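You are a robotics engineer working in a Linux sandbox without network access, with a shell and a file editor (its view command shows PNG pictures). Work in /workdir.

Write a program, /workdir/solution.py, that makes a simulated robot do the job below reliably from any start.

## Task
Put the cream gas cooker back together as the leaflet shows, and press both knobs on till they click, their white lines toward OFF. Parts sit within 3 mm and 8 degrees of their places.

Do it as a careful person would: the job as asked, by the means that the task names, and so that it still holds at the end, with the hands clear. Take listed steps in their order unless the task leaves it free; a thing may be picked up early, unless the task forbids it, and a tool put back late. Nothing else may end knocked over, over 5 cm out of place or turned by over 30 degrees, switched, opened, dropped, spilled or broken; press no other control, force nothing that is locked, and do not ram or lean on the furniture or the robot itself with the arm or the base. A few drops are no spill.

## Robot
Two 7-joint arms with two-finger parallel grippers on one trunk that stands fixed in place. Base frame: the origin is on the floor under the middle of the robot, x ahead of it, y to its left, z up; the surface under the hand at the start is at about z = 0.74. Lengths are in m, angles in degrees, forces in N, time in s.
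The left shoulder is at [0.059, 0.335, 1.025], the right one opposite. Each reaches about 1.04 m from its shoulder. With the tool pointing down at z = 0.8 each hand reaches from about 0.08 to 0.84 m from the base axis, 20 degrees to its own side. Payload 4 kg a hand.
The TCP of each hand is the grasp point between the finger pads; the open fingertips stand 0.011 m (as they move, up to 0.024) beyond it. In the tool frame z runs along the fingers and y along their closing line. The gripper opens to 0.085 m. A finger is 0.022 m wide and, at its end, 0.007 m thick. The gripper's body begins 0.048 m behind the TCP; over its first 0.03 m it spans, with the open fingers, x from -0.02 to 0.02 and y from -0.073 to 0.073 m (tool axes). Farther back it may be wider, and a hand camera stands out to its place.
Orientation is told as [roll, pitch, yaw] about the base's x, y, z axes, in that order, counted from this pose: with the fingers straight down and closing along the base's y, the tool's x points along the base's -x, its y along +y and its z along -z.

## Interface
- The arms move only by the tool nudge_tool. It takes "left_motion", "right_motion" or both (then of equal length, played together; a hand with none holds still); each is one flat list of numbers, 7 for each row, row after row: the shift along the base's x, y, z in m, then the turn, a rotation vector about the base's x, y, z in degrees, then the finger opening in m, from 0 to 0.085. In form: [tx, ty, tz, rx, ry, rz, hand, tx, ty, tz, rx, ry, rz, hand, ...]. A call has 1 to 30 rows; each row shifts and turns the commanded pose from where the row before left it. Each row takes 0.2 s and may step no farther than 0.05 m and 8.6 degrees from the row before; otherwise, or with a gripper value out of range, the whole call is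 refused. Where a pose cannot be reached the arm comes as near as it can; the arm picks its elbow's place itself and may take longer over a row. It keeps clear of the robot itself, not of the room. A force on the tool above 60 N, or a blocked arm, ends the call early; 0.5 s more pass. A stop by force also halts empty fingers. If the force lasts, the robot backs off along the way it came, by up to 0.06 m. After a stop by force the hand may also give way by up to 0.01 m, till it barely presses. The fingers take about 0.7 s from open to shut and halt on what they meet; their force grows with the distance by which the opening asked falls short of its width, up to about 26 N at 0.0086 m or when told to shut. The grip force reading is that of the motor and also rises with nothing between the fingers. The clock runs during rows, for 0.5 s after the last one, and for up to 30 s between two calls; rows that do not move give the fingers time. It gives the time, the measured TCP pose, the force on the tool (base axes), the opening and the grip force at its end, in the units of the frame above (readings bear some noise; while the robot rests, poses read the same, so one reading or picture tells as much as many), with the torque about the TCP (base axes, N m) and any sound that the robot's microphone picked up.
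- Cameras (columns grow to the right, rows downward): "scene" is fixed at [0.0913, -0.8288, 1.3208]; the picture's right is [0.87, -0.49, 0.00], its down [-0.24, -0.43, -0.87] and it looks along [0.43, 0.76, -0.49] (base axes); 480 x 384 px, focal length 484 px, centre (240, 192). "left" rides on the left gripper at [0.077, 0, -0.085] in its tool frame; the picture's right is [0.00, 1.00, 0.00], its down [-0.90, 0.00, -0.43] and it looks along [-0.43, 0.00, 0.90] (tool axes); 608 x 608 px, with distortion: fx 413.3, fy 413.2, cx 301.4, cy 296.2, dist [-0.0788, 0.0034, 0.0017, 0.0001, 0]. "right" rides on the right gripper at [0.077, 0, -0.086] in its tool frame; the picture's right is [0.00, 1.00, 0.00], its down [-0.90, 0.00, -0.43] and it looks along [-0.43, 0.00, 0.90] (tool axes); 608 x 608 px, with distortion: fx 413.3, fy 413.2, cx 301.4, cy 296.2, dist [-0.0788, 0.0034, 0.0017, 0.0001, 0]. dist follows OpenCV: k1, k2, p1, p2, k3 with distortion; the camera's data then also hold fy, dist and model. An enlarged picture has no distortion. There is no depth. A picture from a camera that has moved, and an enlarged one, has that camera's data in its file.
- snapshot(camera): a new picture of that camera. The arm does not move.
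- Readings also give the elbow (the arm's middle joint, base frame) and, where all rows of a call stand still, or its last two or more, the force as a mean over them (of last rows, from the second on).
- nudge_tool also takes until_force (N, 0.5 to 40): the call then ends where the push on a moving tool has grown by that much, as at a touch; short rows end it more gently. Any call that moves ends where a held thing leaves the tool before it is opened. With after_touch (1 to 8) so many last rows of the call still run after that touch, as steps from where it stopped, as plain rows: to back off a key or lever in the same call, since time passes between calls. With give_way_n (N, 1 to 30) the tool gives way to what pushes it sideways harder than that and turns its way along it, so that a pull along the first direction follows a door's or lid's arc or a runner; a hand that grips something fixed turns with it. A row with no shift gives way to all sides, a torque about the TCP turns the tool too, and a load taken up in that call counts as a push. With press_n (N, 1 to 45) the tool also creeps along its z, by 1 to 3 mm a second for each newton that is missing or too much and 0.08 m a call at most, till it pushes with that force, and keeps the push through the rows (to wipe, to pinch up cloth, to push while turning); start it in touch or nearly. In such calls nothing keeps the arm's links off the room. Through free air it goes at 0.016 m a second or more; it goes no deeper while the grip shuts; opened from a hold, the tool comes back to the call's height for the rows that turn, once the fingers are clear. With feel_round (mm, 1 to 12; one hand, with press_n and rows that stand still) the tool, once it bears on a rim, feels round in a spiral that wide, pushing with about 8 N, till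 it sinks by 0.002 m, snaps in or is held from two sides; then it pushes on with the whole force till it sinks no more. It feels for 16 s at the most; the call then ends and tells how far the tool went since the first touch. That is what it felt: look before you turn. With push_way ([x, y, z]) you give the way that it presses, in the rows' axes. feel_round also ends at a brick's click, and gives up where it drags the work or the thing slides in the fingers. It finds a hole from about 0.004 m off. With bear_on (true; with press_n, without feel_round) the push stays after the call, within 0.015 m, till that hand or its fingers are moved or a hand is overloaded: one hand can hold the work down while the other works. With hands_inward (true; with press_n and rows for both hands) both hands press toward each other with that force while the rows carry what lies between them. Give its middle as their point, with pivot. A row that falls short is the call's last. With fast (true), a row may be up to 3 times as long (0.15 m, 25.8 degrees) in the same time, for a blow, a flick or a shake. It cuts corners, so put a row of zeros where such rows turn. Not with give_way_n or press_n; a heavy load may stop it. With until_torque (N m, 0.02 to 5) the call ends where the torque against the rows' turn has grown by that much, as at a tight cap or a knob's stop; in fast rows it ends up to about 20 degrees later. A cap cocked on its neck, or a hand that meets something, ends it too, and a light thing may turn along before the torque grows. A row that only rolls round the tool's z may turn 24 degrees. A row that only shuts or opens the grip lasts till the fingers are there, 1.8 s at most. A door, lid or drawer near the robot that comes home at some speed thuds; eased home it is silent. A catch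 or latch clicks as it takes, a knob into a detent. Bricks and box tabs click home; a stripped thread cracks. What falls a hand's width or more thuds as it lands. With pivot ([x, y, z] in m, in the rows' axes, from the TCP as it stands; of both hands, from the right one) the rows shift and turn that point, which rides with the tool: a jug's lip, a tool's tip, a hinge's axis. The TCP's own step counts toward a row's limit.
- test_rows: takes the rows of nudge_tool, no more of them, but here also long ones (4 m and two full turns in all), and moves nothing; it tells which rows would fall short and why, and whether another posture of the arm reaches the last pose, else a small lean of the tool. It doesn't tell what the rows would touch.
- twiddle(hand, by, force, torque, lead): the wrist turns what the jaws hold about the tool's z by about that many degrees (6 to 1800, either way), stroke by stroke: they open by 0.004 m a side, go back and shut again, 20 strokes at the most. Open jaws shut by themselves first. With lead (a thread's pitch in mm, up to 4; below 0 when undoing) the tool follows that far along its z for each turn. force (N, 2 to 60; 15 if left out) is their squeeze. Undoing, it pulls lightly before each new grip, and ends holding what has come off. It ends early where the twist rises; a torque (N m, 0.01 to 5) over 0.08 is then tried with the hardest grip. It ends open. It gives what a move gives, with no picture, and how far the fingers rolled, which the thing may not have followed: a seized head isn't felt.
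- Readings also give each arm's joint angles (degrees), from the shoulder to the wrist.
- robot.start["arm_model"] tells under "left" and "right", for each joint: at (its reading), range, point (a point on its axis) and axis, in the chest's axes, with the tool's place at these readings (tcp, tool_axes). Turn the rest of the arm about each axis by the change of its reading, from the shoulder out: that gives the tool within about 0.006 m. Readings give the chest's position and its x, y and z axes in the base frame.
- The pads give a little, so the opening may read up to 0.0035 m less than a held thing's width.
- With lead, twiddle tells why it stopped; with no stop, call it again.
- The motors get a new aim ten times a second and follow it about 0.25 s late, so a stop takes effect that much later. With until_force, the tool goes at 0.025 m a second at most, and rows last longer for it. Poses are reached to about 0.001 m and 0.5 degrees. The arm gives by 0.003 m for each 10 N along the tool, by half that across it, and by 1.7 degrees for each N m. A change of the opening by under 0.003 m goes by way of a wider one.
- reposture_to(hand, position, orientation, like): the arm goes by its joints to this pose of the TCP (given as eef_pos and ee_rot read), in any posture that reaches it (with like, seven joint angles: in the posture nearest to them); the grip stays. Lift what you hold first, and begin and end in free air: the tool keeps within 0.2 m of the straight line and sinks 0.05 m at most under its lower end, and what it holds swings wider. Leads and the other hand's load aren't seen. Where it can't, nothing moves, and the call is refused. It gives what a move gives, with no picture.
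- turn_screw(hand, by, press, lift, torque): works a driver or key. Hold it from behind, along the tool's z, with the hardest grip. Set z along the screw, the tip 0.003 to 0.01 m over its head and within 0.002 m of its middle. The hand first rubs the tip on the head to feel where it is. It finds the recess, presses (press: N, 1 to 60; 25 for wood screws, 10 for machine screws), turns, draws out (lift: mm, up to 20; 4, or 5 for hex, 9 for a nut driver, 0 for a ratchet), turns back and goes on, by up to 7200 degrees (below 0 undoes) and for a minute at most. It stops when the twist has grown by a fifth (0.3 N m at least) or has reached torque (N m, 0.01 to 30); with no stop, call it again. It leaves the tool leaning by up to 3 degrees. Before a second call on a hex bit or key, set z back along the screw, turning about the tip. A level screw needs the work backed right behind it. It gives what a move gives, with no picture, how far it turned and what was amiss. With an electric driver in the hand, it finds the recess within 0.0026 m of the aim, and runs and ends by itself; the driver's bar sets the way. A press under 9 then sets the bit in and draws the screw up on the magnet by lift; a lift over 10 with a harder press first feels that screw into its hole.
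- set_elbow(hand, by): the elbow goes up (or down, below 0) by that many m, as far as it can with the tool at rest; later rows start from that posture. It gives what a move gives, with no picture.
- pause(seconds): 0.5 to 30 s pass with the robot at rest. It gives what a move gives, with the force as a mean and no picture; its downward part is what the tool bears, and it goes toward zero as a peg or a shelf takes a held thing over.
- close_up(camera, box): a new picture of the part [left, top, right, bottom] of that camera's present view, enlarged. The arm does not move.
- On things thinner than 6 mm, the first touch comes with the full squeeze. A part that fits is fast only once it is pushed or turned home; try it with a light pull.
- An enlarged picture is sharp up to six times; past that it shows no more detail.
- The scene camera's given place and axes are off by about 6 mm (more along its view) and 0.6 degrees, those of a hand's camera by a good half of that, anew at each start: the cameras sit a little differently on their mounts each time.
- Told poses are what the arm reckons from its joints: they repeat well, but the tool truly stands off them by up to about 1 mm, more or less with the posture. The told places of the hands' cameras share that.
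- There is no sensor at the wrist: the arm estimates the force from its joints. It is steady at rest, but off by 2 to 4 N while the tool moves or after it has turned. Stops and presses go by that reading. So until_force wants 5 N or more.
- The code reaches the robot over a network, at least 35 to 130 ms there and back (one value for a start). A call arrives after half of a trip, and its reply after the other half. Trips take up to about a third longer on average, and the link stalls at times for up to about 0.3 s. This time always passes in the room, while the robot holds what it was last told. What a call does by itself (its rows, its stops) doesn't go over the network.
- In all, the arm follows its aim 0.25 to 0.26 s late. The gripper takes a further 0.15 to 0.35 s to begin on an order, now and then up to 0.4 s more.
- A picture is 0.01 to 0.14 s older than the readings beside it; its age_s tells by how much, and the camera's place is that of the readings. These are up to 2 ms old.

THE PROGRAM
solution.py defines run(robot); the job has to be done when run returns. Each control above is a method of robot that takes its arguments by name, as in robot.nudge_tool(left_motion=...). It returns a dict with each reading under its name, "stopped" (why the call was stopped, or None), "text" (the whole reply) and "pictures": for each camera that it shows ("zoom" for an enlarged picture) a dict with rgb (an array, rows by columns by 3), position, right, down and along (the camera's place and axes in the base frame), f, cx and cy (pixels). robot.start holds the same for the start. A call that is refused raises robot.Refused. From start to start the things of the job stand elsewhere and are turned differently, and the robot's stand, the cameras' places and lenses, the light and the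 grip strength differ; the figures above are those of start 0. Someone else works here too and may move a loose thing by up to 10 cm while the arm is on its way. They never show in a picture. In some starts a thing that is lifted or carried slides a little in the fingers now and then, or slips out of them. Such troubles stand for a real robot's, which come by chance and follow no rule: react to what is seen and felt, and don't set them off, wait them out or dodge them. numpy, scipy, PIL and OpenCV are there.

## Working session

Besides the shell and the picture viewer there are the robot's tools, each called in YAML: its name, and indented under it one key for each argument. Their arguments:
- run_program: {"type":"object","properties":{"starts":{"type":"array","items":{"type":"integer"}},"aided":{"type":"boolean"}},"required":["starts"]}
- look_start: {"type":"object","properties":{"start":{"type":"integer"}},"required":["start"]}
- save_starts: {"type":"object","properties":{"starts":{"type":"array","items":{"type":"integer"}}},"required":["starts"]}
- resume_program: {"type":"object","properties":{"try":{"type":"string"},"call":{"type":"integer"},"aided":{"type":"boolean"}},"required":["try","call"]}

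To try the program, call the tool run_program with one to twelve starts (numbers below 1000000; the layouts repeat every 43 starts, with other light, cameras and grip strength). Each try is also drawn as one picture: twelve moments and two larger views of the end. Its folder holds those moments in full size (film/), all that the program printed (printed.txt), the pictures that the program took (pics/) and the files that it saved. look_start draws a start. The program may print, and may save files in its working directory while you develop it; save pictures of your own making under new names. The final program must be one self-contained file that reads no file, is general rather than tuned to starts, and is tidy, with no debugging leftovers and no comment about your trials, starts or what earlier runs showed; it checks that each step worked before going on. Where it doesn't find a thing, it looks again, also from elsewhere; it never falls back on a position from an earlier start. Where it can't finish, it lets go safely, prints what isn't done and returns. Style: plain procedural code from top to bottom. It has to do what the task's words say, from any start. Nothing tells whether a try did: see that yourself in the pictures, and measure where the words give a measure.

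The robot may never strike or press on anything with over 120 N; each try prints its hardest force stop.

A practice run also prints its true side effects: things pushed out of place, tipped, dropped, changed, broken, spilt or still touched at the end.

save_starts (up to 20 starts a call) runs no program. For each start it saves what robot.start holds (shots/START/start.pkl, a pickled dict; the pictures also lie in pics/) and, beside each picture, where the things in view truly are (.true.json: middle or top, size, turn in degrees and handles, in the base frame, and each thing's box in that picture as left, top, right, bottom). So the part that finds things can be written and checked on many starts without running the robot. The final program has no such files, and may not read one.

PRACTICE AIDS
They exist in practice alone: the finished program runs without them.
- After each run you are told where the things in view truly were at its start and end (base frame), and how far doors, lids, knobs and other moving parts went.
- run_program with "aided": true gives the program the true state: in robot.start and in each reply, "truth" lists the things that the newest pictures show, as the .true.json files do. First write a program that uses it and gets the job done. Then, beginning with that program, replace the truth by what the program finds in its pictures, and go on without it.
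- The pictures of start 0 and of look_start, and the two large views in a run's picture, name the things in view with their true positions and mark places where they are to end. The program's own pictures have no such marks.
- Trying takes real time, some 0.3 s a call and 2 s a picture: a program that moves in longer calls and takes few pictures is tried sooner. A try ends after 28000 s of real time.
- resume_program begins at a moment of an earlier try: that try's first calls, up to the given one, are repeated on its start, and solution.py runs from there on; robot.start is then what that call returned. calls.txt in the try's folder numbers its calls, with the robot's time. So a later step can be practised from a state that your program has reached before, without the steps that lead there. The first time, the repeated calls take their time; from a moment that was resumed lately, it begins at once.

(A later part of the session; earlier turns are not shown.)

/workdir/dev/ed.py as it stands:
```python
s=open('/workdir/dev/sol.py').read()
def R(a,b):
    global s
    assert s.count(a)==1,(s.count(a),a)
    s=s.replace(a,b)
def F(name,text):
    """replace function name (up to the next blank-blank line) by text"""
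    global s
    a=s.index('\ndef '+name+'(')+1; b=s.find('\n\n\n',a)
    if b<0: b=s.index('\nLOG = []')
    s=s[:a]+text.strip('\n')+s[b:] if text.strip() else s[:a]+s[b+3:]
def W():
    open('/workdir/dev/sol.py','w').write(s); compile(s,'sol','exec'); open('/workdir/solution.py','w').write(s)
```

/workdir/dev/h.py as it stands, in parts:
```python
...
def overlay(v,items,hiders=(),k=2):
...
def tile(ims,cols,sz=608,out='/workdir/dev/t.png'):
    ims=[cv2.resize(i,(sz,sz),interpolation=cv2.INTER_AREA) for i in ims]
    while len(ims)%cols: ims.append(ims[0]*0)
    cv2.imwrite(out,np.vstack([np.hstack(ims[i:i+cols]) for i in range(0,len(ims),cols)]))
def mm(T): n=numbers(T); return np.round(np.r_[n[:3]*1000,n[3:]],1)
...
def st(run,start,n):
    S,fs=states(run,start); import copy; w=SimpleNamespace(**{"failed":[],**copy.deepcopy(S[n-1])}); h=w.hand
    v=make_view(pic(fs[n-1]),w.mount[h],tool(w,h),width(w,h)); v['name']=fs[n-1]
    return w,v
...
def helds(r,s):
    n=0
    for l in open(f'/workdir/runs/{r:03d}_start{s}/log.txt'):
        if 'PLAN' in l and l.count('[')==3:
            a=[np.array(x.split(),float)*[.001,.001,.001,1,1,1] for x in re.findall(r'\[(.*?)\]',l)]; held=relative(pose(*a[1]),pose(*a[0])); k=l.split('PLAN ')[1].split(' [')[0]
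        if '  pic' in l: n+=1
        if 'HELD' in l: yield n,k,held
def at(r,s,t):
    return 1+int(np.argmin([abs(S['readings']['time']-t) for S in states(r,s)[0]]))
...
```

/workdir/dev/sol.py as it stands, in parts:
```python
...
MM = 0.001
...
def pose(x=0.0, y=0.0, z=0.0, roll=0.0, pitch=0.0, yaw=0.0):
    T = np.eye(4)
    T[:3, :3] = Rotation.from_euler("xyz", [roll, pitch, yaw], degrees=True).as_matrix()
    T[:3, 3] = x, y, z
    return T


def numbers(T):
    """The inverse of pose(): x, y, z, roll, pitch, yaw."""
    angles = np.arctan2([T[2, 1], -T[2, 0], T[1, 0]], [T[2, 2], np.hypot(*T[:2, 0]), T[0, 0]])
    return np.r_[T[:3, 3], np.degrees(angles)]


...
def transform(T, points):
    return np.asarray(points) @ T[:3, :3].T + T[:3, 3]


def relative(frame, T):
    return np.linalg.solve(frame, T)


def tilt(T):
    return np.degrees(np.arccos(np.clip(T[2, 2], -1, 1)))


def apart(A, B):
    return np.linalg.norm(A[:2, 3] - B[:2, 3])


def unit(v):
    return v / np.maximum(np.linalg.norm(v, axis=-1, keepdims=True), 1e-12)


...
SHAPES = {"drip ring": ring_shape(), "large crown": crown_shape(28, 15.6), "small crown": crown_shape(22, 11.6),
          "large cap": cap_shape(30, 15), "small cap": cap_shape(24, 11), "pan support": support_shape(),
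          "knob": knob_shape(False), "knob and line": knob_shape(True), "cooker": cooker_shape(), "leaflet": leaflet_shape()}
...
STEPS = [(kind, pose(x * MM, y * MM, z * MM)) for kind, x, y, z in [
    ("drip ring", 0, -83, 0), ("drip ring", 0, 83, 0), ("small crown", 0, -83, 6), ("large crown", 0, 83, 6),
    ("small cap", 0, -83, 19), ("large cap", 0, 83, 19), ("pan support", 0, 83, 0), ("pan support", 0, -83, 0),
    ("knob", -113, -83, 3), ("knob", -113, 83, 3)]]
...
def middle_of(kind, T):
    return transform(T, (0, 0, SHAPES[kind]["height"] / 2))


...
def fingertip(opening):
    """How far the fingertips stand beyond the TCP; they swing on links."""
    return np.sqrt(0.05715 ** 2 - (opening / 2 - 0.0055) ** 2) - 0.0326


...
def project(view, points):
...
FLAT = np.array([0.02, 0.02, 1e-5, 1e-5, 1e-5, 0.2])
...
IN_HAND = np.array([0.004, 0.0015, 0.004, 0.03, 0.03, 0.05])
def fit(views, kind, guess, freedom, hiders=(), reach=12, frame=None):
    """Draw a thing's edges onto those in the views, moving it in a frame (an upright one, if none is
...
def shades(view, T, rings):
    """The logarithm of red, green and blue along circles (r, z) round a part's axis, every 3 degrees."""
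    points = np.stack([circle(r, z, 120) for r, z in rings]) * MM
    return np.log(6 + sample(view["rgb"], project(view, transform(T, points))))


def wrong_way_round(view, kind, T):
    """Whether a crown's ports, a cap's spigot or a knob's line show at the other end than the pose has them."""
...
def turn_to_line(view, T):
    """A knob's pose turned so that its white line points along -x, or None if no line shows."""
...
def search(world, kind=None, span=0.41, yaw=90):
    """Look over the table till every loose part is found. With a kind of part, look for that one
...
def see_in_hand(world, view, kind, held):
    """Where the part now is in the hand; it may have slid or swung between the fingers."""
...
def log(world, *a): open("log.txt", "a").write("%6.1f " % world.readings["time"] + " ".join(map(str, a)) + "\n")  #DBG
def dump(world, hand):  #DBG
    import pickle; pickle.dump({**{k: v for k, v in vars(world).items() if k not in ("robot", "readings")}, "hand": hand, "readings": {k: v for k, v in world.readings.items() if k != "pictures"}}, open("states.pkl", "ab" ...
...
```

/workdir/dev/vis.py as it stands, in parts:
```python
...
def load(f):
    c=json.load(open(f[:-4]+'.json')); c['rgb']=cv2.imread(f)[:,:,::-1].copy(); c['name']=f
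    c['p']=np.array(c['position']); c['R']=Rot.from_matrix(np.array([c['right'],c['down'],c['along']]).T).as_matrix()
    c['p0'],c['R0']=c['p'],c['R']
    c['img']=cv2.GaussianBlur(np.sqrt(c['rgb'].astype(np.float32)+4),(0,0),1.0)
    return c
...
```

View /workdir/runs/023_start17/film.png

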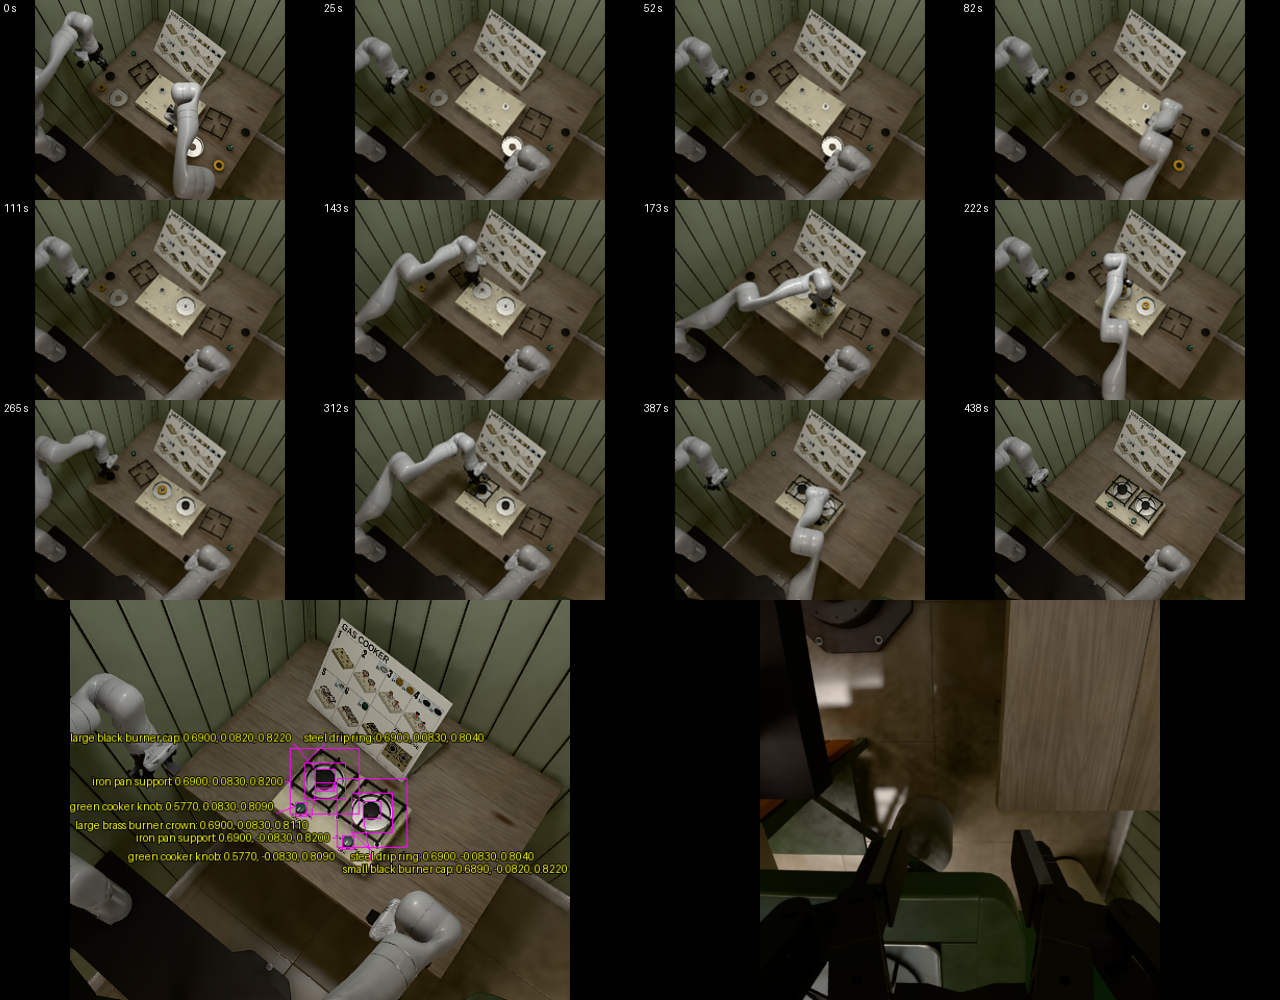

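```bash
cd /workdir/dev; cat h.py; grep -n "HELD" ../runs/023_start40/log.txt ../runs/023_start39/log.txt | cut -c1-150; sed -n '/^ 46[0-9]/,/^ 50[0-9]/p' ../runs/023_start40/log.txt | cut -c1-170
```

```text
import sys,json,glob,pickle,time,re
sys.path.insert(0,'/workdir/dev')
from sol import *
np.set_printoptions(suppress=True,linewidth=170,precision=2)
KIND={'steel drip ring':'drip ring','large brass burner crown':'large crown','small brass burner crown':'small crown','large black burner cap':'large cap','small black burner cap':'small cap','iron pan support':'pan support','green cooker knob':'knob','cooker leaflet':'leaflet'}
a_=np.radians(25.4)
CAM=np.eye(4); CAM[:3,:3]=np.array([[0,1,0],[np.cos(a_),0,np.sin(a_)],[np.sin(a_),0,-np.cos(a_)]]).T; CAM[:3,3]=(-.0765,0,.0853)
def pic(f):
    c=json.load(open(f[:-4]+'.json')); c['rgb']=cv2.imread(f)[:,:,::-1].copy(); return c
def lview(f,w=.085,mount=np.eye(4)):
    c=pic(f); told=pose(*c['position']); told[:3,:3]=np.transpose([c[k] for k in('right','down','along')])
    v=make_view(c,mount,told@np.linalg.inv(CAM),w); v['name']=f; return v
def rview(run,i,w=.085,mounts=None):
    f=glob.glob(f'/workdir/runs/{run:03d}_*/pics/{i:03d}_*.png')[0]
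    return lview(f,w,np.eye(4) if mounts is None else mounts['left' if 'left' in f else 'right'] if isinstance(mounts,dict) else mounts)
def sview(s,h):
    d=pickle.load(open(f'/workdir/shots/{s}/start.pkl','rb'))
    return make_view(d['pictures'][h],np.eye(4),pose(*d[h+'_eef_pos'],*d[h+'_ee_rot']),.085)
def struth(s):
    th={}
    for c in ('scene','left','right'):
        for t in json.load(open(f'/workdir/shots/{s%43}/pics/000_{c}.true.json'))['things']: th[tuple(t['centre'])]=t
    return [(KIND[t['name']],pose(*t['centre'][:2],.74,yaw=t['yaw']+90)) for t in th.values()]
def overlay(v,items,hiders=(),k=2):
    im=(255*(v['rgb'][:,:,::-1]/255.)**.6).astype(np.uint8); im=cv2.resize(im,None,fx=k,fy=k,interpolation=cv2.INTER_CUBIC)
    cs,_=cv2.findContours(np.uint8(v['free']),cv2.RETR_LIST,cv2.CHAIN_APPROX_SIMPLE); cv2.drawContours(im,[c*k for c in cs],-1,(255,100,0),1)
    for kind,T in items:
        s=edges_in_view(v,kind,T,hiders) if kind!='leaflet' else None
        if s is None: P=np.vstack([SHAPES[kind]['inside'],SHAPES[kind]['outside']]); ok=np.arange(len(P))<len(SHAPES[kind]['inside'])
        else:
            P=s[0]
            if len(P)<2: continue
            o,va,_=match_edges(v,kind,T,s,2,T); ok=va&(abs(o)<1)
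        for u,g in zip(project(v,transform(T,P)),ok): cv2.circle(im,tuple(int(x) for x in ((u+.5)*k-.5)*16),20 if s else 50,(0,255,0) if g else (0,0,255),-1,cv2.LINE_AA,4)
    return im
def tile(ims,cols,sz=608,out='/workdir/dev/t.png'):
    ims=[cv2.resize(i,(sz,sz),interpolation=cv2.INTER_AREA) for i in ims]
    while len(ims)%cols: ims.append(ims[0]*0)
    cv2.imwrite(out,np.vstack([np.hstack(ims[i:i+cols]) for i in range(0,len(ims),cols)]))
def mm(T): n=numbers(T); return np.round(np.r_[n[:3]*1000,n[3:]],1)
import functools
@functools.lru_cache(None)
def states(run,start):
    d=f'/workdir/runs/{run:03d}_start{start}'; S=[]; f=open(d+'/states.pkl','rb')
    try:
        while True: S.append(pickle.load(f))
    except EOFError: pass
    fs=[x for x in sorted(glob.glob(d+'/pics/*.png')) if not x.split('/')[-1].startswith('000')]
    return S,fs[-len(S):]
def st(run,start,n):
    S,fs=states(run,start); import copy; w=SimpleNamespace(**{"failed":[],**copy.deepcopy(S[n-1])}); h=w.hand
    v=make_view(pic(fs[n-1]),w.mount[h],tool(w,h),width(w,h)); v['name']=fs[n-1]
    return w,v
import sol
sol.log=lambda w,*a:print(*a)
def show(l,cols=3,sz=500):
    ims=[]
    for a in l:
        im=cv2.imread(states(*a[:2])[1][a[2]-1])
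        if len(a)>3:
            w,v=st(*a[:3]); u=project(v,np.array(a[3])); r=a[4]; im=cv2.getRectSubPix(im,(2*r,2*r),tuple(map(float,u)))
        im=cv2.resize((255*(im/255.)**.7).astype(np.uint8),(sz,sz),interpolation=cv2.INTER_CUBIC); cv2.putText(im,str(a[:3]),(5,18),0,.55,(0,255,255),1); ims.append(im)
    tile(ims,cols,sz)
def helds(r,s):
    n=0
    for l in open(f'/workdir/runs/{r:03d}_start{s}/log.txt'):
        if 'PLAN' in l and l.count('[')==3:
            a=[np.array(x.split(),float)*[.001,.001,.001,1,1,1] for x in re.findall(r'\[(.*?)\]',l)]; held=relative(pose(*a[1]),pose(*a[0])); k=l.split('PLAN ')[1].split(' [')[0]
        if '  pic' in l: n+=1
        if 'HELD' in l: yield n,k,held
def at(r,s,t):
    return 1+int(np.argmin([abs(S['readings']['time']-t) for S in states(r,s)[0]]))
def why(w,k,T,hand='left',top=4):
    pts=hand_points(SHAPES[k]["width"]+PLAY); pts=np.vstack([pts,pts[pts[:,2]<.02]+(0,0,.006)]); S=(levelled(T) if tilt(T)>35 else T)@spins(k); R=[]
    for c,g,rest in ways_to_move(k,T):
        P=S@g; d=max(CARRY+.025-P[0,2,3],.07); A=raised(P,d); q=after_descent(postures(hand,A),d)
        M=np.c_[slack(postures(hand,P)),slack(postures(hand,A)),slack(q),clearance(obstacles(w),P,pts)*1e3,clearance(obstacles(w),raised(P,d/5),pts)*1e3,overhang(w,hand,q,pts)*1e3,strain(w,hand,P,pts,obstacles(w),descent=d)]
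        bad=np.maximum(-M[:,:2].min(1),0)+np.maximum(2-M[:,3:5].min(1),0)*2+M[:,5]/4+c/3
        i=bad.argmin(); R.append((bad[i],c,mm(P[i])[3:],M[i]))
    for r in sorted(R,key=lambda r:r[0])[:top]: print('   ',round(r[1],2),*r[2:])
../runs/023_start40/log.txt:103: 122.9   HELD drip ring [1.4 1.7 0.3 0.4 -0.1 0.6] 0.7 0.65
../runs/023_start40/log.txt:119: 165.0   HELD drip ring [0.3 -0.7 0.5 -0.1 -0.0 0.8] 0.81 0.64
../runs/023_start40/log.txt:134: 197.7   HELD small crown [0.7 0.4 -0.0 -0.1 -0.0 0.1] 0.88 0.85
../runs/023_start40/log.txt:173: 266.6   HELD large crown [0.6 1.2 -1.3 -0.1 0.0 -0.2] 0.82 0.89
../runs/023_start40/log.txt:189: 297.1   HELD small cap [3.5 0.4 -5.3 -0.0 6.0 -0.0] 0.53 0.72
../runs/023_start40/log.txt:193: 299.8   HELD small cap [2.4 0.4 -2.2 4.4 -0.4 -0.1] 0.52 0.71
../runs/023_start40/log.txt:197: 301.6   HELD small cap [2.6 0.3 -3.1 4.5 0.3 0.0] 0.56 0.72
../runs/023_start40/log.txt:202: 310.4   HELD small cap [2.3 -0.8 -2.2 -4.0 0.4 -0.3] 0.7 0.7
../runs/023_start40/log.txt:206: 312.6   HELD small cap [1.9 0.4 -1.9 3.8 0.4 0.2] 0.62 0.7
../runs/023_start40/log.txt:210: 314.8   HELD small cap [2.1 0.6 -2.5 4.2 0.4 0.0] 0.59 0.71
../runs/023_start40/log.txt:215: 323.0   HELD small cap [3.0 -1.0 -5.6 0.1 5.8 0.1] 0.52 0.74
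../runs/023_start40/log.txt:233: 356.8   HELD large cap [0.5 0.9 -4.9 0.3 0.2 0.0] 0.87 0.71
../runs/023_start40/log.txt:248: 383.5   HELD pan support [0.6 -0.4 0.0 -0.0 0.1 0.1] 0.97 0.79
../runs/023_start40/log.txt:283: 438.5   HELD pan support [0.4 0.3 -0.4 -0.2 0.2 -0.1] 0.92 0.79
../runs/023_start40/log.txt:299: 470.7   HELD knob [-4.3 0.1 3.2 0.1 6.3 -0.0] 0.51 0.58
../runs/023_start40/log.txt:303: 472.5   HELD knob [-5.1 -0.1 2.8 -0.2 6.3 0.0] 0.46 0.62
../runs/023_start40/log.txt:308: 479.5   HELD knob [-4.8 0.1 2.8 -0.0 6.4 -0.0] 0.47 0.6
../runs/023_start40/log.txt:313: 486.5   HELD knob [3.8 0.1 -3.2 -0.4 6.7 -0.0] 0.46 0.65
../runs/023_start40/log.txt:318: 495.5   HELD knob [-1.2 0.9 0.3 2.4 -1.7 3.2] 0.8 0.82
../runs/023_start40/log.txt:322: 498.0   HELD knob [-0.4 0.9 -0.2 -0.7 -5.7 -0.3] 0.86 0.81
../runs/023_start40/log.txt:339: 536.0   HELD knob [1.0 0.6 -0.6 0.1 1.0 0.8] 0.96 0.8
../runs/023_start39/log.txt:120: 159.7   HELD drip ring [-2.1 2.0 1.1 0.8 -0.0 0.8] 0.8 0.68
../runs/023_start39/log.txt:137: 200.6   HELD drip ring [-2.5 -1.4 0.3 -0.1 -0.3 -0.8] 0.75 0.68
../runs/023_start39/log.txt:154: 236.9   HELD small crown [-0.5 0.7 0.1 0.0 -0.1 0.0] 0.92 0.81
../runs/023_start39/log.txt:170: 274.4   HELD large crown [0.3 -0.0 -0.7 0.1 0.1 -0.0] 0.96 0.82
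../runs/023_start39/log.txt:185: 305.1   HELD small cap [0.2 0.9 -0.3 0.0 0.4 -0.0] 0.84 0.66
../runs/023_start39/log.txt:202: 339.8   HELD large cap [3.8 0.4 0.9 0.1 6.4 0.1] 0.58 0.68
../runs/023_start39/log.txt:217: 368.4   HELD pan support [-0.2 -0.5 0.2 0.0 0.0 -0.1] 0.96 0.79
../runs/023_start39/log.txt:233: 399.1   HELD pan support [-0.5 -0.0 -1.0 0.2 -4.8 -0.3] 0.9 0.75
../runs/023_start39/log.txt:250: 443.8   HELD knob [0.6 1.0 -0.4 0.5 0.6 -0.4] 0.95 0.74
../runs/023_start39/log.txt:266: 481.3   HELD knob [1.0 -0.2 -0.9 -0.0 -0.7 -1.0] 0.97 0.78
 462.7   GRIP knob [-0.2 0.1 -0.4 -0.1 -0.0 0.1] 0.032 30.6 [0.3, -1.0, 2.0]
 468.0   at right [554.7 -251.7 907.4 0.0 -16.1 -130.3] J [15 42  0 72  8 79 32]
 470.7   at right [532.9 -81.3 896.5 0.0 -22.0 -159.9] J [26 55  0 49 -2 97 -5]
 470.7   pic 62 right 0.032
 470.7   HELD knob [-4.3 0.1 3.2 0.1 6.3 -0.0] 0.51 0.58
 470.7   HOB [0.7 -0.1 0.3 -0.0 0.1 -0.1] 0.88 0.15
 472.5   at right [530.7 -82.5 893.1 -0.2 -28.3 -160.8] J [ 25  61   0  40  -3 106  -6]
 472.5   pic 63 right 0.032
 472.5   HELD knob [-5.1 -0.1 2.8 -0.2 6.3 0.0] 0.46 0.62
 472.5   HOB [0.8 0.1 -0.2 0.0 0.1 -0.1] 0.87 0.14
 477.4   DOWN [0.7 0.3 14.5 -0.2 -0.0 -0.2] [-0.1, -0.3, 0.0] True []
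 479.5   at right [530.5 -82.7 893.0 0.1 -28.3 -161.0] J [ 26  61   0  39  -3 107  -6]
 479.5   pic 64 right 0.032
 479.5   HELD knob [-4.8 0.1 2.8 -0.0 6.4 -0.0] 0.47 0.6
 479.5   HOB [0.7 -0.0 0.2 0.1 0.1 -0.1] 0.86 0.14
 484.3   DOWN [-0.3 0.0 14.5 -0.0 0.2 -0.3] [0.6, -0.1, -0.3] True []
 486.5   at right [530.6 -82.4 893.0 -0.1 -28.4 -160.8] J [ 25  61   0  40  -3 106  -6]
 486.5   pic 65 right 0.032
 486.5   HELD knob [3.8 0.1 -3.2 -0.4 6.7 -0.0] 0.46 0.65
 486.5   HOB [0.6 0.2 -0.1 0.0 0.1 -0.1] 0.85 0.14
 493.2   DOWN [0.8 0.5 6.3 0.3 -0.2 -0.2] [0.5, 0.5, 1.1] True []
 495.5   at right [540.7 -79.3 898.9 0.3 -28.7 -161.1] J [ 25  64   0  32  -3 111  -7]
 495.5   pic 66 right 0.032
 495.5   HELD knob [-1.2 0.9 0.3 2.4 -1.7 3.2] 0.8 0.82
 495.5   HOB [0.8 0.3 -0.0 -0.0 0.1 -0.1] 0.86 0.16
 498.0   at right [530.3 -81.7 896.2 -3.1 -20.4 -162.7] J [24 53  0 54 -5 92 -7]
 498.0   pic 67 right 0.032
 498.0   HELD knob [-0.4 0.9 -0.2 -0.7 -5.7 -0.3] 0.86 0.81
 498.0   HOB [0.5 -0.2 -0.2 0.0 0.0 -0.1] 0.86 0.16
 504.9   | heard: snap
```

```bash
cd /workdir/dev; sed -i "s|fs=\[x for x in sorted(glob.glob(d+'/pics/\*.png')) if|fs=[x for x in sorted(glob.glob(d+'/pics/*.png'),key=lambda x:int(x.split('/')[-1].split('_')[0])) if|" h.py
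cat > t20.py <<'E'
from h import *
ims=[]
for s,sel in ((40,(297.1,314.8,470.7,486.5,498.0)),(39,(339.8,))):
    H={n:(k,held) for n,k,held in helds(23,s)}
    for t in sel:
        n=at(23,s,t); w,v=st(23,s,n); k,held=H[n]
        T=v['hand']@see_in_hand(w,v,k,held)
        im=overlay(v,[(k,T)],k=3); u=project(v,middle_of(k,T))*3
        ims.append(cv2.getRectSubPix(im,(800,800),tuple(map(float,u))))
tile(ims,3,520)
E
python3 t20.py
```

```text
  HELD small cap [3.8 0.6 -2.9 4.3 -0.3 -0.1] 0.56 0.72
  HELD small cap [4.2 1.0 -5.6 0.1 6.3 0.1] 0.54 0.75
  HELD knob [-0.7 0.0 0.1 0.1 -16.8 0.0] 0.36 0.6
  HELD knob [5.0 0.2 -3.5 -0.2 6.6 0.0] 0.55 0.63
  HELD knob [-0.4 0.8 0.3 -0.7 -5.7 0.7] 0.86 0.81
  HELD large cap [2.0 -0.6 -1.4 -3.7 0.1 -0.0] 0.59 0.71
```

View /workdir/dev/t.png

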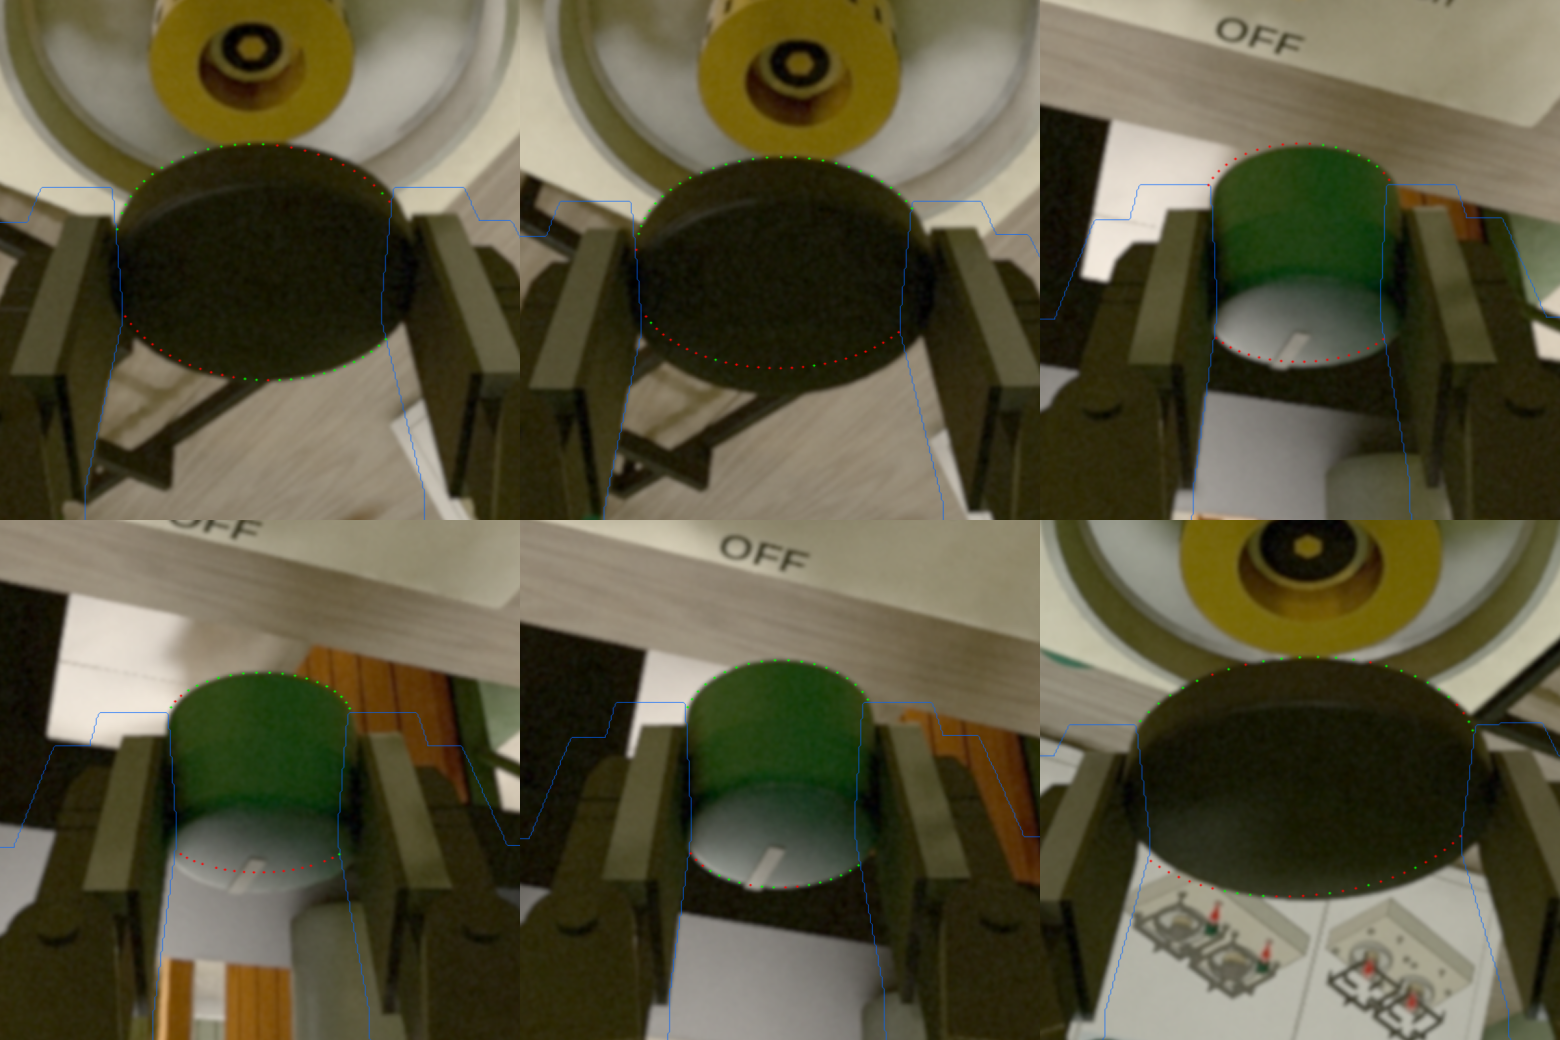

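```bash
cd /workdir/dev; nproc; cat > t21.py <<'E'
from h import *
for s,sel in ((40,(297.1,314.8,323,470.7,486.5)),(39,(339.8,)),(34,(293.6,)),(36,(278.1,))):
    H={n:(k,held) for n,k,held in helds(23,s)}
    for t in sel:
        n=at(23,s,t); w,v=st(23,s,n); k,held=H[n]; print(s,t,k)
        grip = pose(*transform(v["hand"], (0, 0, 0.008 - fingertip(SHAPES[k]["width"]))), yaw=numbers(v["hand"])[5])
        for x,z in [(0,0),(0,-4),(0,-8),(4,-1),(4,-6),(-4,-1),(-4,-6)]:
            g=grip @ pose(x * MM, 0, z * MM) @ relative(grip, v["hand"] @ held); o=[]
            for fr in (IN_HAND,IN_HAND*(3,1.5,3,1,1,1)):
                T,m,sh=fit([v],k,g,fr,reach=16,frame=grip)
                o+=[mm(relative(grip, T @ np.linalg.inv(v["hand"] @ held) @ grip)),round(m,2)]
            print('   ',x,z,*o)
E
python3 t21.py
```

```text
2
40 297.1 small cap
    0 0 [ 1.4  1.3 -0.6  0.1  0.4 -0. ] 0.94 [ 1.4  1.3 -0.6  0.1  0.3 -0. ] 0.94
    0 -4 [ 1.5  1.3 -0.7  0.1  0.3 -0. ] 0.94 [ 1.4  1.3 -0.6  0.1  0.3 -0. ] 0.94
    0 -8 [ 0.9 -0.5 -6.3 -0.  -0.1  0. ] 0.11 [ 5.4  0.9 -5.6 -0.8  0.9 -0. ] 0.47
    4 -1 [ 1.4  1.3 -0.6  0.1  0.3  0.3] 0.94 [ 1.4  1.3 -0.6  0.1  0.3  0.1] 0.94
    4 -6 [ 1.6  1.3 -0.8  0.1  0.2  0.3] 0.94 [ 1.4  1.3 -0.6  0.1  0.3  0.1] 0.94
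    -4 -1 [ 1.4  1.3 -0.6  0.1  0.4 -0.3] 0.94 [ 1.4  1.3 -0.6  0.1  0.3 -0.2] 0.94
    -4 -6 [-4.9  0.3 -7.4  0.1  0.1 -0.1] 0.05 [-3.9  0.2 -8.8  0.   0.1 -0. ] 0.08
40 314.8 small cap
    0 0 [ 1.   1.3 -0.2  0.   0.4 -0.1] 0.92 [ 1.   1.3 -0.2  0.   0.4 -0.1] 0.92
    0 -4 [ 1.   1.3 -0.3  0.1  0.4 -0.1] 0.92 [ 1.   1.3 -0.2  0.   0.4 -0.1] 0.92
    0 -8 [ 2.3 -0.3 -7.   0.   0.  -0. ] 0.11 [ 6.2  0.6 -6.5 -0.1  0.6 -0.1] 0.39
    4 -1 [ 1.1  1.3 -0.3  0.1  0.3  0.3] 0.94 [ 1.   1.3 -0.2  0.   0.4  0.1] 0.94
    4 -6 [ 1.1  1.3 -0.4  0.1  0.3  0.3] 0.94 [ 1.   1.3 -0.2  0.1  0.4  0.1] 0.94
    -4 -1 [ 1.   1.3 -0.2  0.1  0.4 -0.4] 0.92 [ 1.   1.3 -0.2  0.   0.4 -0.2] 0.92
    -4 -6 [-4.7 -0.2 -5.6 -0.1 -0.1  0.1] 0.05 [-6.9 -0.1 -4.1 -0.  -0.1  0. ] 0.09
40 323 small cap
    0 0 [ 1.3  0.2 -1.9 -0.1  1.2 -0.3] 0.94 [ 1.4  0.2 -1.9 -0.1  1.2 -0.3] 0.94
    0 -4 [ 1.4  0.2 -2.  -0.1  1.2 -0.2] 0.94 [ 1.4  0.2 -2.  -0.1  1.2 -0.2] 0.94
    0 -8 [ 1.4  0.2 -2.  -0.1  1.2 -0.2] 0.96 [ 1.4  0.2 -2.  -0.1  1.2 -0.2] 0.94
    4 -1 [ 1.4  0.2 -2.  -0.1  1.2 -0.2] 0.94 [ 1.4  0.2 -2.  -0.1  1.2 -0.2] 0.94
    4 -6 [ 1.5  0.2 -2.1 -0.1  1.1 -0.2] 0.94 [ 1.4  0.2 -2.  -0.1  1.2 -0.2] 0.94
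    -4 -1 [ 1.3  0.2 -1.9 -0.1  1.3 -0.3] 0.96 [ 1.4  0.2 -1.9 -0.1  1.2 -0.3] 0.94
    -4 -6 [-3.3  0.2 -4.8  0.2 -0.1 -0. ] 0.05 [ 0.1  0.6 -6.8  0.2 -0.1 -0.1] 0.07
40 470.7 knob
    0 0 [-0.6  0.8  0.9  0.1 -0.4 -0. ] 0.7 [-0.6  0.8  0.9  0.  -0.4  0. ] 0.7
    0 -4 [-0.5  0.8  0.9  0.2 -0.5 -0. ] 0.7 [-0.6  0.8  1.   0.  -0.4  0. ] 0.7
    0 -8 [-0.8  0.  -8.8 -0.1  0.1 -0. ] 0.16 [  0.4   0.1 -12.1  -0.   -0.1   0. ] 0.15
    4 -1 [-0.5  0.8  0.9  0.2 -0.5  0.2] 0.7 [-0.6  0.8  0.9  0.  -0.4  0.1] 0.7
    4 -6 [ 4.4  0.7 -3.3 -0.4  0.2  0.2] 0.45 [-0.6  0.8  0.9  0.1 -0.4  0.1] 0.7
    -4 -1 [-0.6  0.8  1.  -0.  -0.3 -0.2] 0.7 [-0.6  0.8  1.  -0.  -0.4 -0.1] 0.7
    -4 -6 [-4.8 -0.3 -7.5 -0.1  0.1  0.1] 0.09 [-5.5  0.5 -8.1  0.1  0.  -0.1] 0.13
40 486.5 knob
    0 0 [-0.3  0.2  0.4 -0.  -0.6 -0. ] 0.71 [-0.3  0.2  0.4 -0.  -0.6 -0. ] 0.71
    0 -4 [-0.2  0.2  0.3  0.1 -0.6  0. ] 0.72 [-0.3  0.2  0.4 -0.  -0.6 -0. ] 0.71
    0 -8 [-0.8  1.  -8.2  0.3 -0.   0. ] 0.23 [  0.9  -0.3 -10.5  -0.1   0.   -0. ] 0.17
    4 -1 [-0.2  0.2  0.3  0.1 -0.7  0.1] 0.72 [-0.3  0.2  0.4 -0.  -0.6  0. ] 0.71
    4 -6 [ 3.5  0.3 -2.2  0.   0.6  0.1] 0.54 [-0.2  0.2  0.4  0.1 -0.6  0.1] 0.72
    -4 -1 [-0.5  0.2  0.5 -0.1 -0.5 -0.1] 0.71 [-0.3  0.2  0.5 -0.  -0.6 -0. ] 0.71
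    -4 -6 [-3.9  0.5 -7.   0.3 -0.1 -0.1] 0.16 [-3.1  0.7 -7.4  0.2 -0.1 -0. ] 0.19
39 339.8 large cap
    0 0 [ 0.6  0.1  0.1  0.2 -0.3 -0. ] 0.96 [ 0.6  0.1  0.1  0.2 -0.3 -0. ] 0.96
    0 -4 [ 0.7  0.1  0.1  0.2 -0.3 -0. ] 0.96 [ 0.6  0.1  0.1  0.2 -0.3 -0. ] 0.96
    0 -8 [ 1.8  0.9 -8.2  0.5  0.3 -0. ] 0.1 [ 7.1  0.2 -8.1 -0.2 -0.4 -0. ] 0.23
    4 -1 [ 0.7  0.1  0.   0.2 -0.3  0. ] 0.96 [ 0.6  0.1  0.1  0.2 -0.3  0. ] 0.96
    4 -6 [ 0.8  0.1 -0.   0.2 -0.4  0. ] 0.96 [ 0.6  0.1  0.1  0.2 -0.3  0. ] 0.96
    -4 -1 [ 0.5  0.1  0.2  0.3 -0.2 -0. ] 0.96 [ 0.6  0.1  0.1  0.2 -0.3 -0. ] 0.96
    -4 -6 [-2.7 -0.2 -4.1 -0.1  0.1  0. ] 0.05 [-2.5 -0.3 -3.8 -0.1 -0.1  0. ] 0.05
34 293.6 large cap
    0 0 [ 0.9 -0.6 -0.6 -0.4  0.3 -0. ] 0.91 [ 0.9 -0.6 -0.5 -0.4  0.3 -0. ] 0.91
    0 -4 [ 1.  -0.6 -0.7 -0.4  0.2 -0. ] 0.89 [ 0.9 -0.6 -0.6 -0.4  0.2 -0. ] 0.91
    0 -8 [ 0.1  0.2 -6.8  0.4  0.  -0. ] 0.16 [ 2.2  0.8 -8.3 -0.4  0.4 -0. ] 0.25
    4 -1 [ 1.  -0.6 -0.8 -0.4  0.1 -0.2] 0.87 [ 0.9 -0.6 -0.6 -0.4  0.2 -0.1] 0.85
    4 -6 [ 1.1 -0.6 -0.9 -0.4 -0.  -0.1] 0.87 [ 1.  -0.6 -0.6 -0.4  0.2 -0.1] 0.87
    -4 -1 [ 0.9 -0.6 -0.5 -0.4  0.4  0.2] 0.89 [-3.4 -1.   1.9  0.2 -1.   0.1] 0.55
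    -4 -6 [-5.2 -0.3 -6.6  0.1  0.1  0.1] 0.17 [-1.4 -0.  -9.7 -0.3  0.3  0. ] 0.16
36 278.1 large cap
    0 0 [ 0.2 -0.7 -1.2 -0.   0.   0. ] 0.38 [ 2.6  0.3 -3.6 -0.4  0.3  0. ] 0.36
    0 -4 [ 2.6  0.3 -3.7 -0.5  0.2 -0. ] 0.36 [ 2.6  0.3 -3.7 -0.5  0.3 -0. ] 0.36
    0 -8 [ 3.5  0.9 -6.8 -0.2 -0.6  0.1] 0.4 [ 3.6  0.8 -6.7 -0.   0.  -0.1] 0.46
    4 -1 [ 2.9 -0.1 -3.4 -0.6  0.1 -0. ] 0.33 [ 4.5 -1.4 -5.6 -1.5  0.2 -0.2] 0.52
    4 -6 [ 3.9 -0.4 -5.2 -0.2 -0.6 -0.1] 0.41 [ 2.6  0.3 -3.7 -0.4  0.2  0. ] 0.36
    -4 -1 [-1.9 -1.8 -0.3 -1.2 -0.2  0.4] 0.56 [-1.7 -1.9 -0.5 -1.1 -0.2  0.2] 0.54
    -4 -6 [-3.4  0.4 -5.8  0.2  0.2 -0.1] 0.16 [-3.3  0.5 -5.9 -0.   0.  -0.1] 0.12
```

```bash
cd /workdir/dev; cat > t22.py <<'E'
from h import *
import os
sol.log=lambda *a:None
def shadowval(view,kind,T):
    form, eye = SHAPES[kind], relative(T, view["pose"])[:3, 3]
    light = shades(view, T, [(form["spigot"] / MM + r, 22.5 * (eye[2] > 0)) for r in np.arange(-6, 7, 0.5)])
    lv=np.exp(light[...,:2].mean())-6
    light = cv2.blur(light[..., :2].reshape(len(light), 10, -1).mean(2), (1, 3))
    shadow = (light[:-12] + light[12:]) / 2 - light[6:-6]
    return np.median(shadow.max(0)),unit(eye)[2],np.linalg.norm(eye),lv
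def whiteval(view,T):
    red = shades(view, T, [(r, 22.4) for r in (5, 7, 9, 11)])[..., 0].mean(0)
    white = red - np.maximum(np.roll(red, 9), np.roll(red, -9)); eye=relative(T, view["pose"])[:3, 3]
    return white.max(),unit(eye)[2],np.linalg.norm(eye),np.exp(np.median(red))-6
out=[]
r=int(sys.argv[1])
for d in sorted(glob.glob(f'/workdir/runs/{r:03d}_*')):
    s=int(d.split('start')[1]); n=0
    H={n:(k,held) for n,k,held in helds(r,s)}
    seen=set()
    for l in open(d+'/log.txt'):
        if '  pic' in l: n+=1
        m=re.search(r'(HELD|SEATED\?|loc) (small cap|large cap|knob) \[(.*?)\] ([0-9.]+)',l)
        if not m: continue
        tag,k=m.group(1),m.group(2); a=np.array(m.group(3).split(),float)*[.001,.001,.001,1,1,1]
        if tag=='loc' and 'True' not in l: continue
        w,v=st(r,s,n)
        if tag=='HELD': T,ma,_=fit([v],k,v['hand']@H[n][1],IN_HAND,reach=16)
        elif tag=='loc': T,ma=pose(*a),float(m.group(4))
        else:
            seats=[w.cooker@se for kk,se in STEPS if kk==k]; T,ma,_=fit([v],k,min(seats,key=lambda P:apart(P,v['hand'])),FLAT,reach=6)
        out.append((r,s,n,tag,k,ma,*(whiteval(v,T) if k=='knob' else shadowval(v,k,T)),tilt(T)))
pickle.dump(out,open(f'chk{r}.pkl','wb'))
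E
(python3 t22.py 23 & python3 t22.py 20; wait); python3 - <<'E'
import pickle,numpy as np
o=sum([pickle.load(open(f'/workdir/dev/chk{r}.pkl','rb')) for r in (20,23)],[])
for tag in ('HELD','loc','SEATED?'):
    c=sorted([x for x in o if x[3]==tag and 'cap' in x[4]],key=lambda x:-x[6]); print(tag,'cap',len(c))
    for x in c[:7]: print('  ',x[:3],x[4],np.round(x[5:],2))
    c=sorted([x for x in o if x[3]==tag and x[4]=='knob'],key=lambda x:x[6]); print(tag,'knob',len(c))
    for x in c[:7]: print('  ',x[:3],np.round(x[5:],2))
E
```

```text
HELD cap 53
   (23, 17, 27) small cap [0.98 0.26 0.7  0.13 6.14 0.61]
   (23, 40, 42) small cap [0.96 0.21 0.68 0.14 8.74 4.25]
   (23, 39, 41) large cap [ 0.96  0.2   0.59  0.14 18.68  0.16]
   (23, 40, 40) small cap [ 0.96  0.2   0.69  0.14 11.02  4.03]
   (23, 40, 36) small cap [0.94 0.19 0.7  0.14 9.53 0.46]
   (23, 40, 38) small cap [0.94 0.17 0.69 0.14 7.48 4.46]
   (23, 40, 41) small cap [0.92 0.17 0.69 0.14 8.82 3.98]
HELD knob 52
   (23, 40, 62) [ 0.7   0.13  0.59  0.14 46.59  0.5 ]
   (23, 40, 63) [ 0.68  0.16  0.59  0.14 41.06  6.91]
   (23, 40, 65) [ 0.71  0.17  0.59  0.14 38.39  6.88]
   (23, 40, 64) [ 0.68  0.17  0.59  0.14 35.39  7.  ]
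   (23, 40, 67) [ 0.71  0.32  0.6   0.13 35.69  2.92]
   (23, 40, 66) [ 0.75  0.58  0.6   0.14 15.95  7.95]
   (23, 39, 53) [1.   0.7  0.83 0.15 6.93 0.09]
loc cap 221
   (20, 30, 15) small cap [0.89 0.11 0.78 0.53 9.95 0.  ]
   (23, 37, 10) small cap [0.75 0.11 0.7  0.34 9.35 0.  ]
   (23, 37, 10) small cap [0.77 0.11 0.7  0.34 9.36 0.  ]
   (20, 30, 28) small cap [ 0.99  0.09  0.86  0.29 10.94  0.  ]
   (20, 25, 9) small cap [ 1.    0.09  0.79  0.51 13.39  0.  ]
   (23, 38, 29) large cap [0.8  0.08 0.98 0.25 8.22 0.  ]
   (23, 40, 44) large cap [0.96 0.08 0.92 0.24 3.52 0.  ]
loc knob 265
   (20, 28, 60) [9.800e-01 2.000e-02 9.000e-02 2.400e-01 3.753e+01 8.671e+01]
   (20, 26, 57) [ 8.2000e-01  1.2000e-01 -8.1000e-01  2.2000e-01  5.2500e+00  1.7748e+02]
   (20, 28, 61) [ 0.95  0.14  0.1   0.17 30.01 86.71]
   (20, 26, 70) [ 0.68  0.17  0.21  0.26 17.78 89.82]
   (20, 26, 65) [ 0.95  0.18 -0.44  0.17  2.01 99.93]
   (20, 26, 64) [ 0.93  0.18 -0.36  0.25  2.86 99.93]
   (20, 28, 65) [ 0.47  0.27  0.99  0.41 27.2   0.  ]
SEATED? cap 48
   (20, 31, 32) large cap [0.95 0.09 0.93 0.2  4.39 0.  ]
   (20, 33, 28) small cap [0.96 0.09 0.93 0.21 5.93 0.  ]
   (23, 37, 31) small cap [0.99 0.08 0.93 0.21 6.62 0.  ]
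   (23, 38, 32) large cap [1.   0.08 0.96 0.2  6.87 0.  ]
   (23, 34, 37) large cap [0.92 0.08 0.9  0.2  3.67 0.  ]
   (23, 17, 28) small cap [0.96 0.08 0.87 0.2  3.98 0.  ]
   (23, 34, 32) small cap [0.99 0.07 0.92 0.21 5.5  0.  ]
SEATED? knob 43
   (20, 33, 51) [ 0.55  1.17  0.91  0.21 18.12  0.  ]
   (23, 39, 54) [ 0.9   1.19  0.92  0.22 14.42  0.  ]
   (23, 34, 57) [ 0.6   1.2   0.9   0.2  21.82  0.  ]
   (23, 35, 52) [0.63 1.22 0.93 0.2  8.7  0.  ]
   (23, 42, 52) [ 0.68  1.23  0.9   0.2  23.85  0.  ]
   (20, 31, 48) [ 0.65  1.34  0.93  0.21 10.94  0.  ]
   (20, 28, 79) [ 0.95  1.52  0.87  0.21 17.9   0.  ]
```

```bash
cd /workdir/dev; python3 - <<'E'
from ed import *
F('best_fit','''
def best_fit(views, kind, guesses, freedom, hiders=(), reach=12, frame=None, enough=0.8, doubt=0.7):
    """The first fit that matches well enough, else the best, the earlier guesses being the likelier.
    A knob's fit takes in its line. One that seems the wrong way round loses the share doubt of its match."""
    fits = []
    for guess in guesses:
        T, match, shown = fit(views, kind, guess, freedom, hiders, reach, frame)
        if kind == "knob" and match > 0.4:
            facing = [unit(relative(T, view["pose"])[:3, 3])[2] for view in views]
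            turned = turn_to_line(views[np.argmax(facing)], T)
            if turned is not None:
                T, match, shown = fit(views, "knob and line", turned, np.r_[freedom[:5], 0.2], hiders, 5, frame)
            elif max(facing) > 0.5:
                match *= 1 - doubt
        match *= 1 - doubt * np.mean([wrong_way_round(view, kind, T) for view in views])
        fits.append((T, match, shown))
        if match > enough:
            return fits[-1]
    return fits[np.argmax([match - 0.004 * k for k, (_, match, _) in enumerate(fits)])]
''')
R('''IN_HAND, reach=16, frame=grip)''','''IN_HAND, reach=16, frame=grip, doubt=0)''')
W()
E
cat > t23.py <<'E'
from h import *
r=int(sys.argv[1]); L=[]
sol.log=lambda w,*a:L.append(a)
for d in sorted(glob.glob(f'/workdir/runs/{r:03d}_*')):
    s=int(d.split('start')[1])
    for n,k,held in helds(r,s):
        w,v=st(r,s,n); see_in_hand(w,v,k,held); a=L[-1]; x=np.array(a[2][1:-1].split(),float)
        if a[3]<.72 or abs(x[:3]).max()>3 or abs(x[3:]).max()>3: print(r,s,n,*a)
E
(python3 t23.py 23 >a1 & python3 t23.py 20 >a2; wait); cat a1 a2
for k in "drip ring" crown cap support knob; do echo $k $(grep -h "SEATED.*$k" ../runs/02[03]_*/log.txt | awk '{print $(NF-1)}' | sort -n | head -8); done
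```

```text
23 16 28   HELD small cap [0.4 0.3 -5.4 0.3 0.0 -0.0] 0.96 0.67
23 16 48   HELD knob [-0.7 0.8 0.6 -0.1 0.4 -7.5] 0.93 0.71
23 16 49   HELD knob [-0.2 0.6 0.0 -0.3 1.3 -7.4] 0.9 0.71
23 17 11   HELD drip ring [0.5 1.0 -0.3 -0.0 -0.1 0.5] 0.71 0.64
23 34 15   HELD drip ring [1.1 -0.5 -6.7 -4.4 0.2 -0.6] 0.7 0.73
23 35 27   HELD large crown [-0.6 -0.2 -5.3 0.0 -1.1 -0.1] 0.83 0.84
23 36 17   HELD drip ring [-0.6 -1.0 -0.1 -0.1 -0.1 -0.1] 0.66 0.61
23 36 34   HELD large cap [2.1 0.5 -3.6 -6.3 0.3 -0.1] 0.84 0.72
23 36 38   HELD pan support [0.1 -0.2 -0.5 -0.2 -3.5 0.1] 0.82 0.79
23 36 50   HELD knob [0.9 0.0 -0.4 0.1 -0.1 3.7] 0.93 0.78
23 39 49   HELD pan support [-0.6 0.3 -1.5 0.1 -4.5 -0.1] 0.89 0.75
23 40 16   HELD drip ring [1.2 1.8 0.1 0.6 -0.2 0.6] 0.71 0.65
23 40 46   HELD large cap [1.0 0.8 -6.2 0.4 0.3 -0.0] 0.88 0.74
23 40 62   HELD knob [-0.6 0.8 0.9 0.1 -0.4 -0.0] 0.7 0.62
23 40 63   HELD knob [-0.5 0.7 0.4 0.2 -0.6 0.0] 0.68 0.62
23 40 64   HELD knob [-0.4 0.7 0.6 0.2 -0.5 0.0] 0.68 0.62
23 40 65   HELD knob [-0.3 0.2 0.4 -0.0 -0.6 -0.0] 0.71 0.58
23 40 66   HELD knob [-1.0 0.6 0.7 1.0 -1.6 3.4] 0.81 0.81
23 40 67   HELD knob [-0.4 0.8 0.3 -0.7 -5.7 0.7] 0.86 0.81
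23 41 25   HELD drip ring [-0.4 -1.0 1.3 -0.6 -0.3 0.1] 0.66 0.61
23 41 53   HELD knob [-0.3 -0.4 0.4 0.0 0.3 4.8] 0.87 0.72
23 42 15   HELD drip ring [1.4 -0.8 0.2 -0.8 -0.3 -0.5] 0.68 0.6
20 12 26   HELD large crown [1.1 -0.5 -8.1 0.1 -0.5 -0.2] 0.85 0.86
20 12 66   HELD knob [2.1 -0.6 -4.7 -3.9 -1.5 -0.5] 0.86 0.77
20 28 42   HELD large cap [2.0 -0.2 0.1 -0.2 6.2 -0.0] 0.74 0.71
20 30 22   HELD drip ring [0.5 -0.4 -4.7 -1.1 0.3 0.0] 0.75 0.66
20 30 30   HELD large crown [-1.0 -0.1 -4.4 -0.1 -0.1 0.0] 0.94 0.86
20 30 41   HELD large cap [-0.5 0.3 -0.4 -0.0 0.4 -0.0] 0.69 0.68
20 31 11   HELD drip ring [0.6 0.7 2.3 0.4 -0.6 0.2] 0.7 0.59
20 32 11   HELD drip ring [0.5 0.7 0.1 0.0 -0.5 0.5] 0.69 0.65
20 32 15   HELD drip ring [1.0 -1.2 1.2 -0.3 0.1 -0.4] 0.71 0.71
20 32 48   HELD knob [0.6 0.4 -1.9 0.5 -0.5 4.0] 0.91 0.79
20 33 15   HELD drip ring [1.3 -0.3 -5.0 -1.8 -0.7 -0.3] 0.7 0.65
drip ring 0.72 0.73 0.74 0.75 0.75 0.75 0.76 0.76
crown 0.67 0.72 0.73 0.74 0.75 0.75 0.76 0.76
cap 0.3 0.81 0.93 0.95 0.95 0.95 0.95 0.95
support 0.78 0.78 0.79 0.79 0.79 0.8 0.8 0.8
knob 0.69 0.71 0.74 0.74 0.75 0.78 0.8 0.8
```

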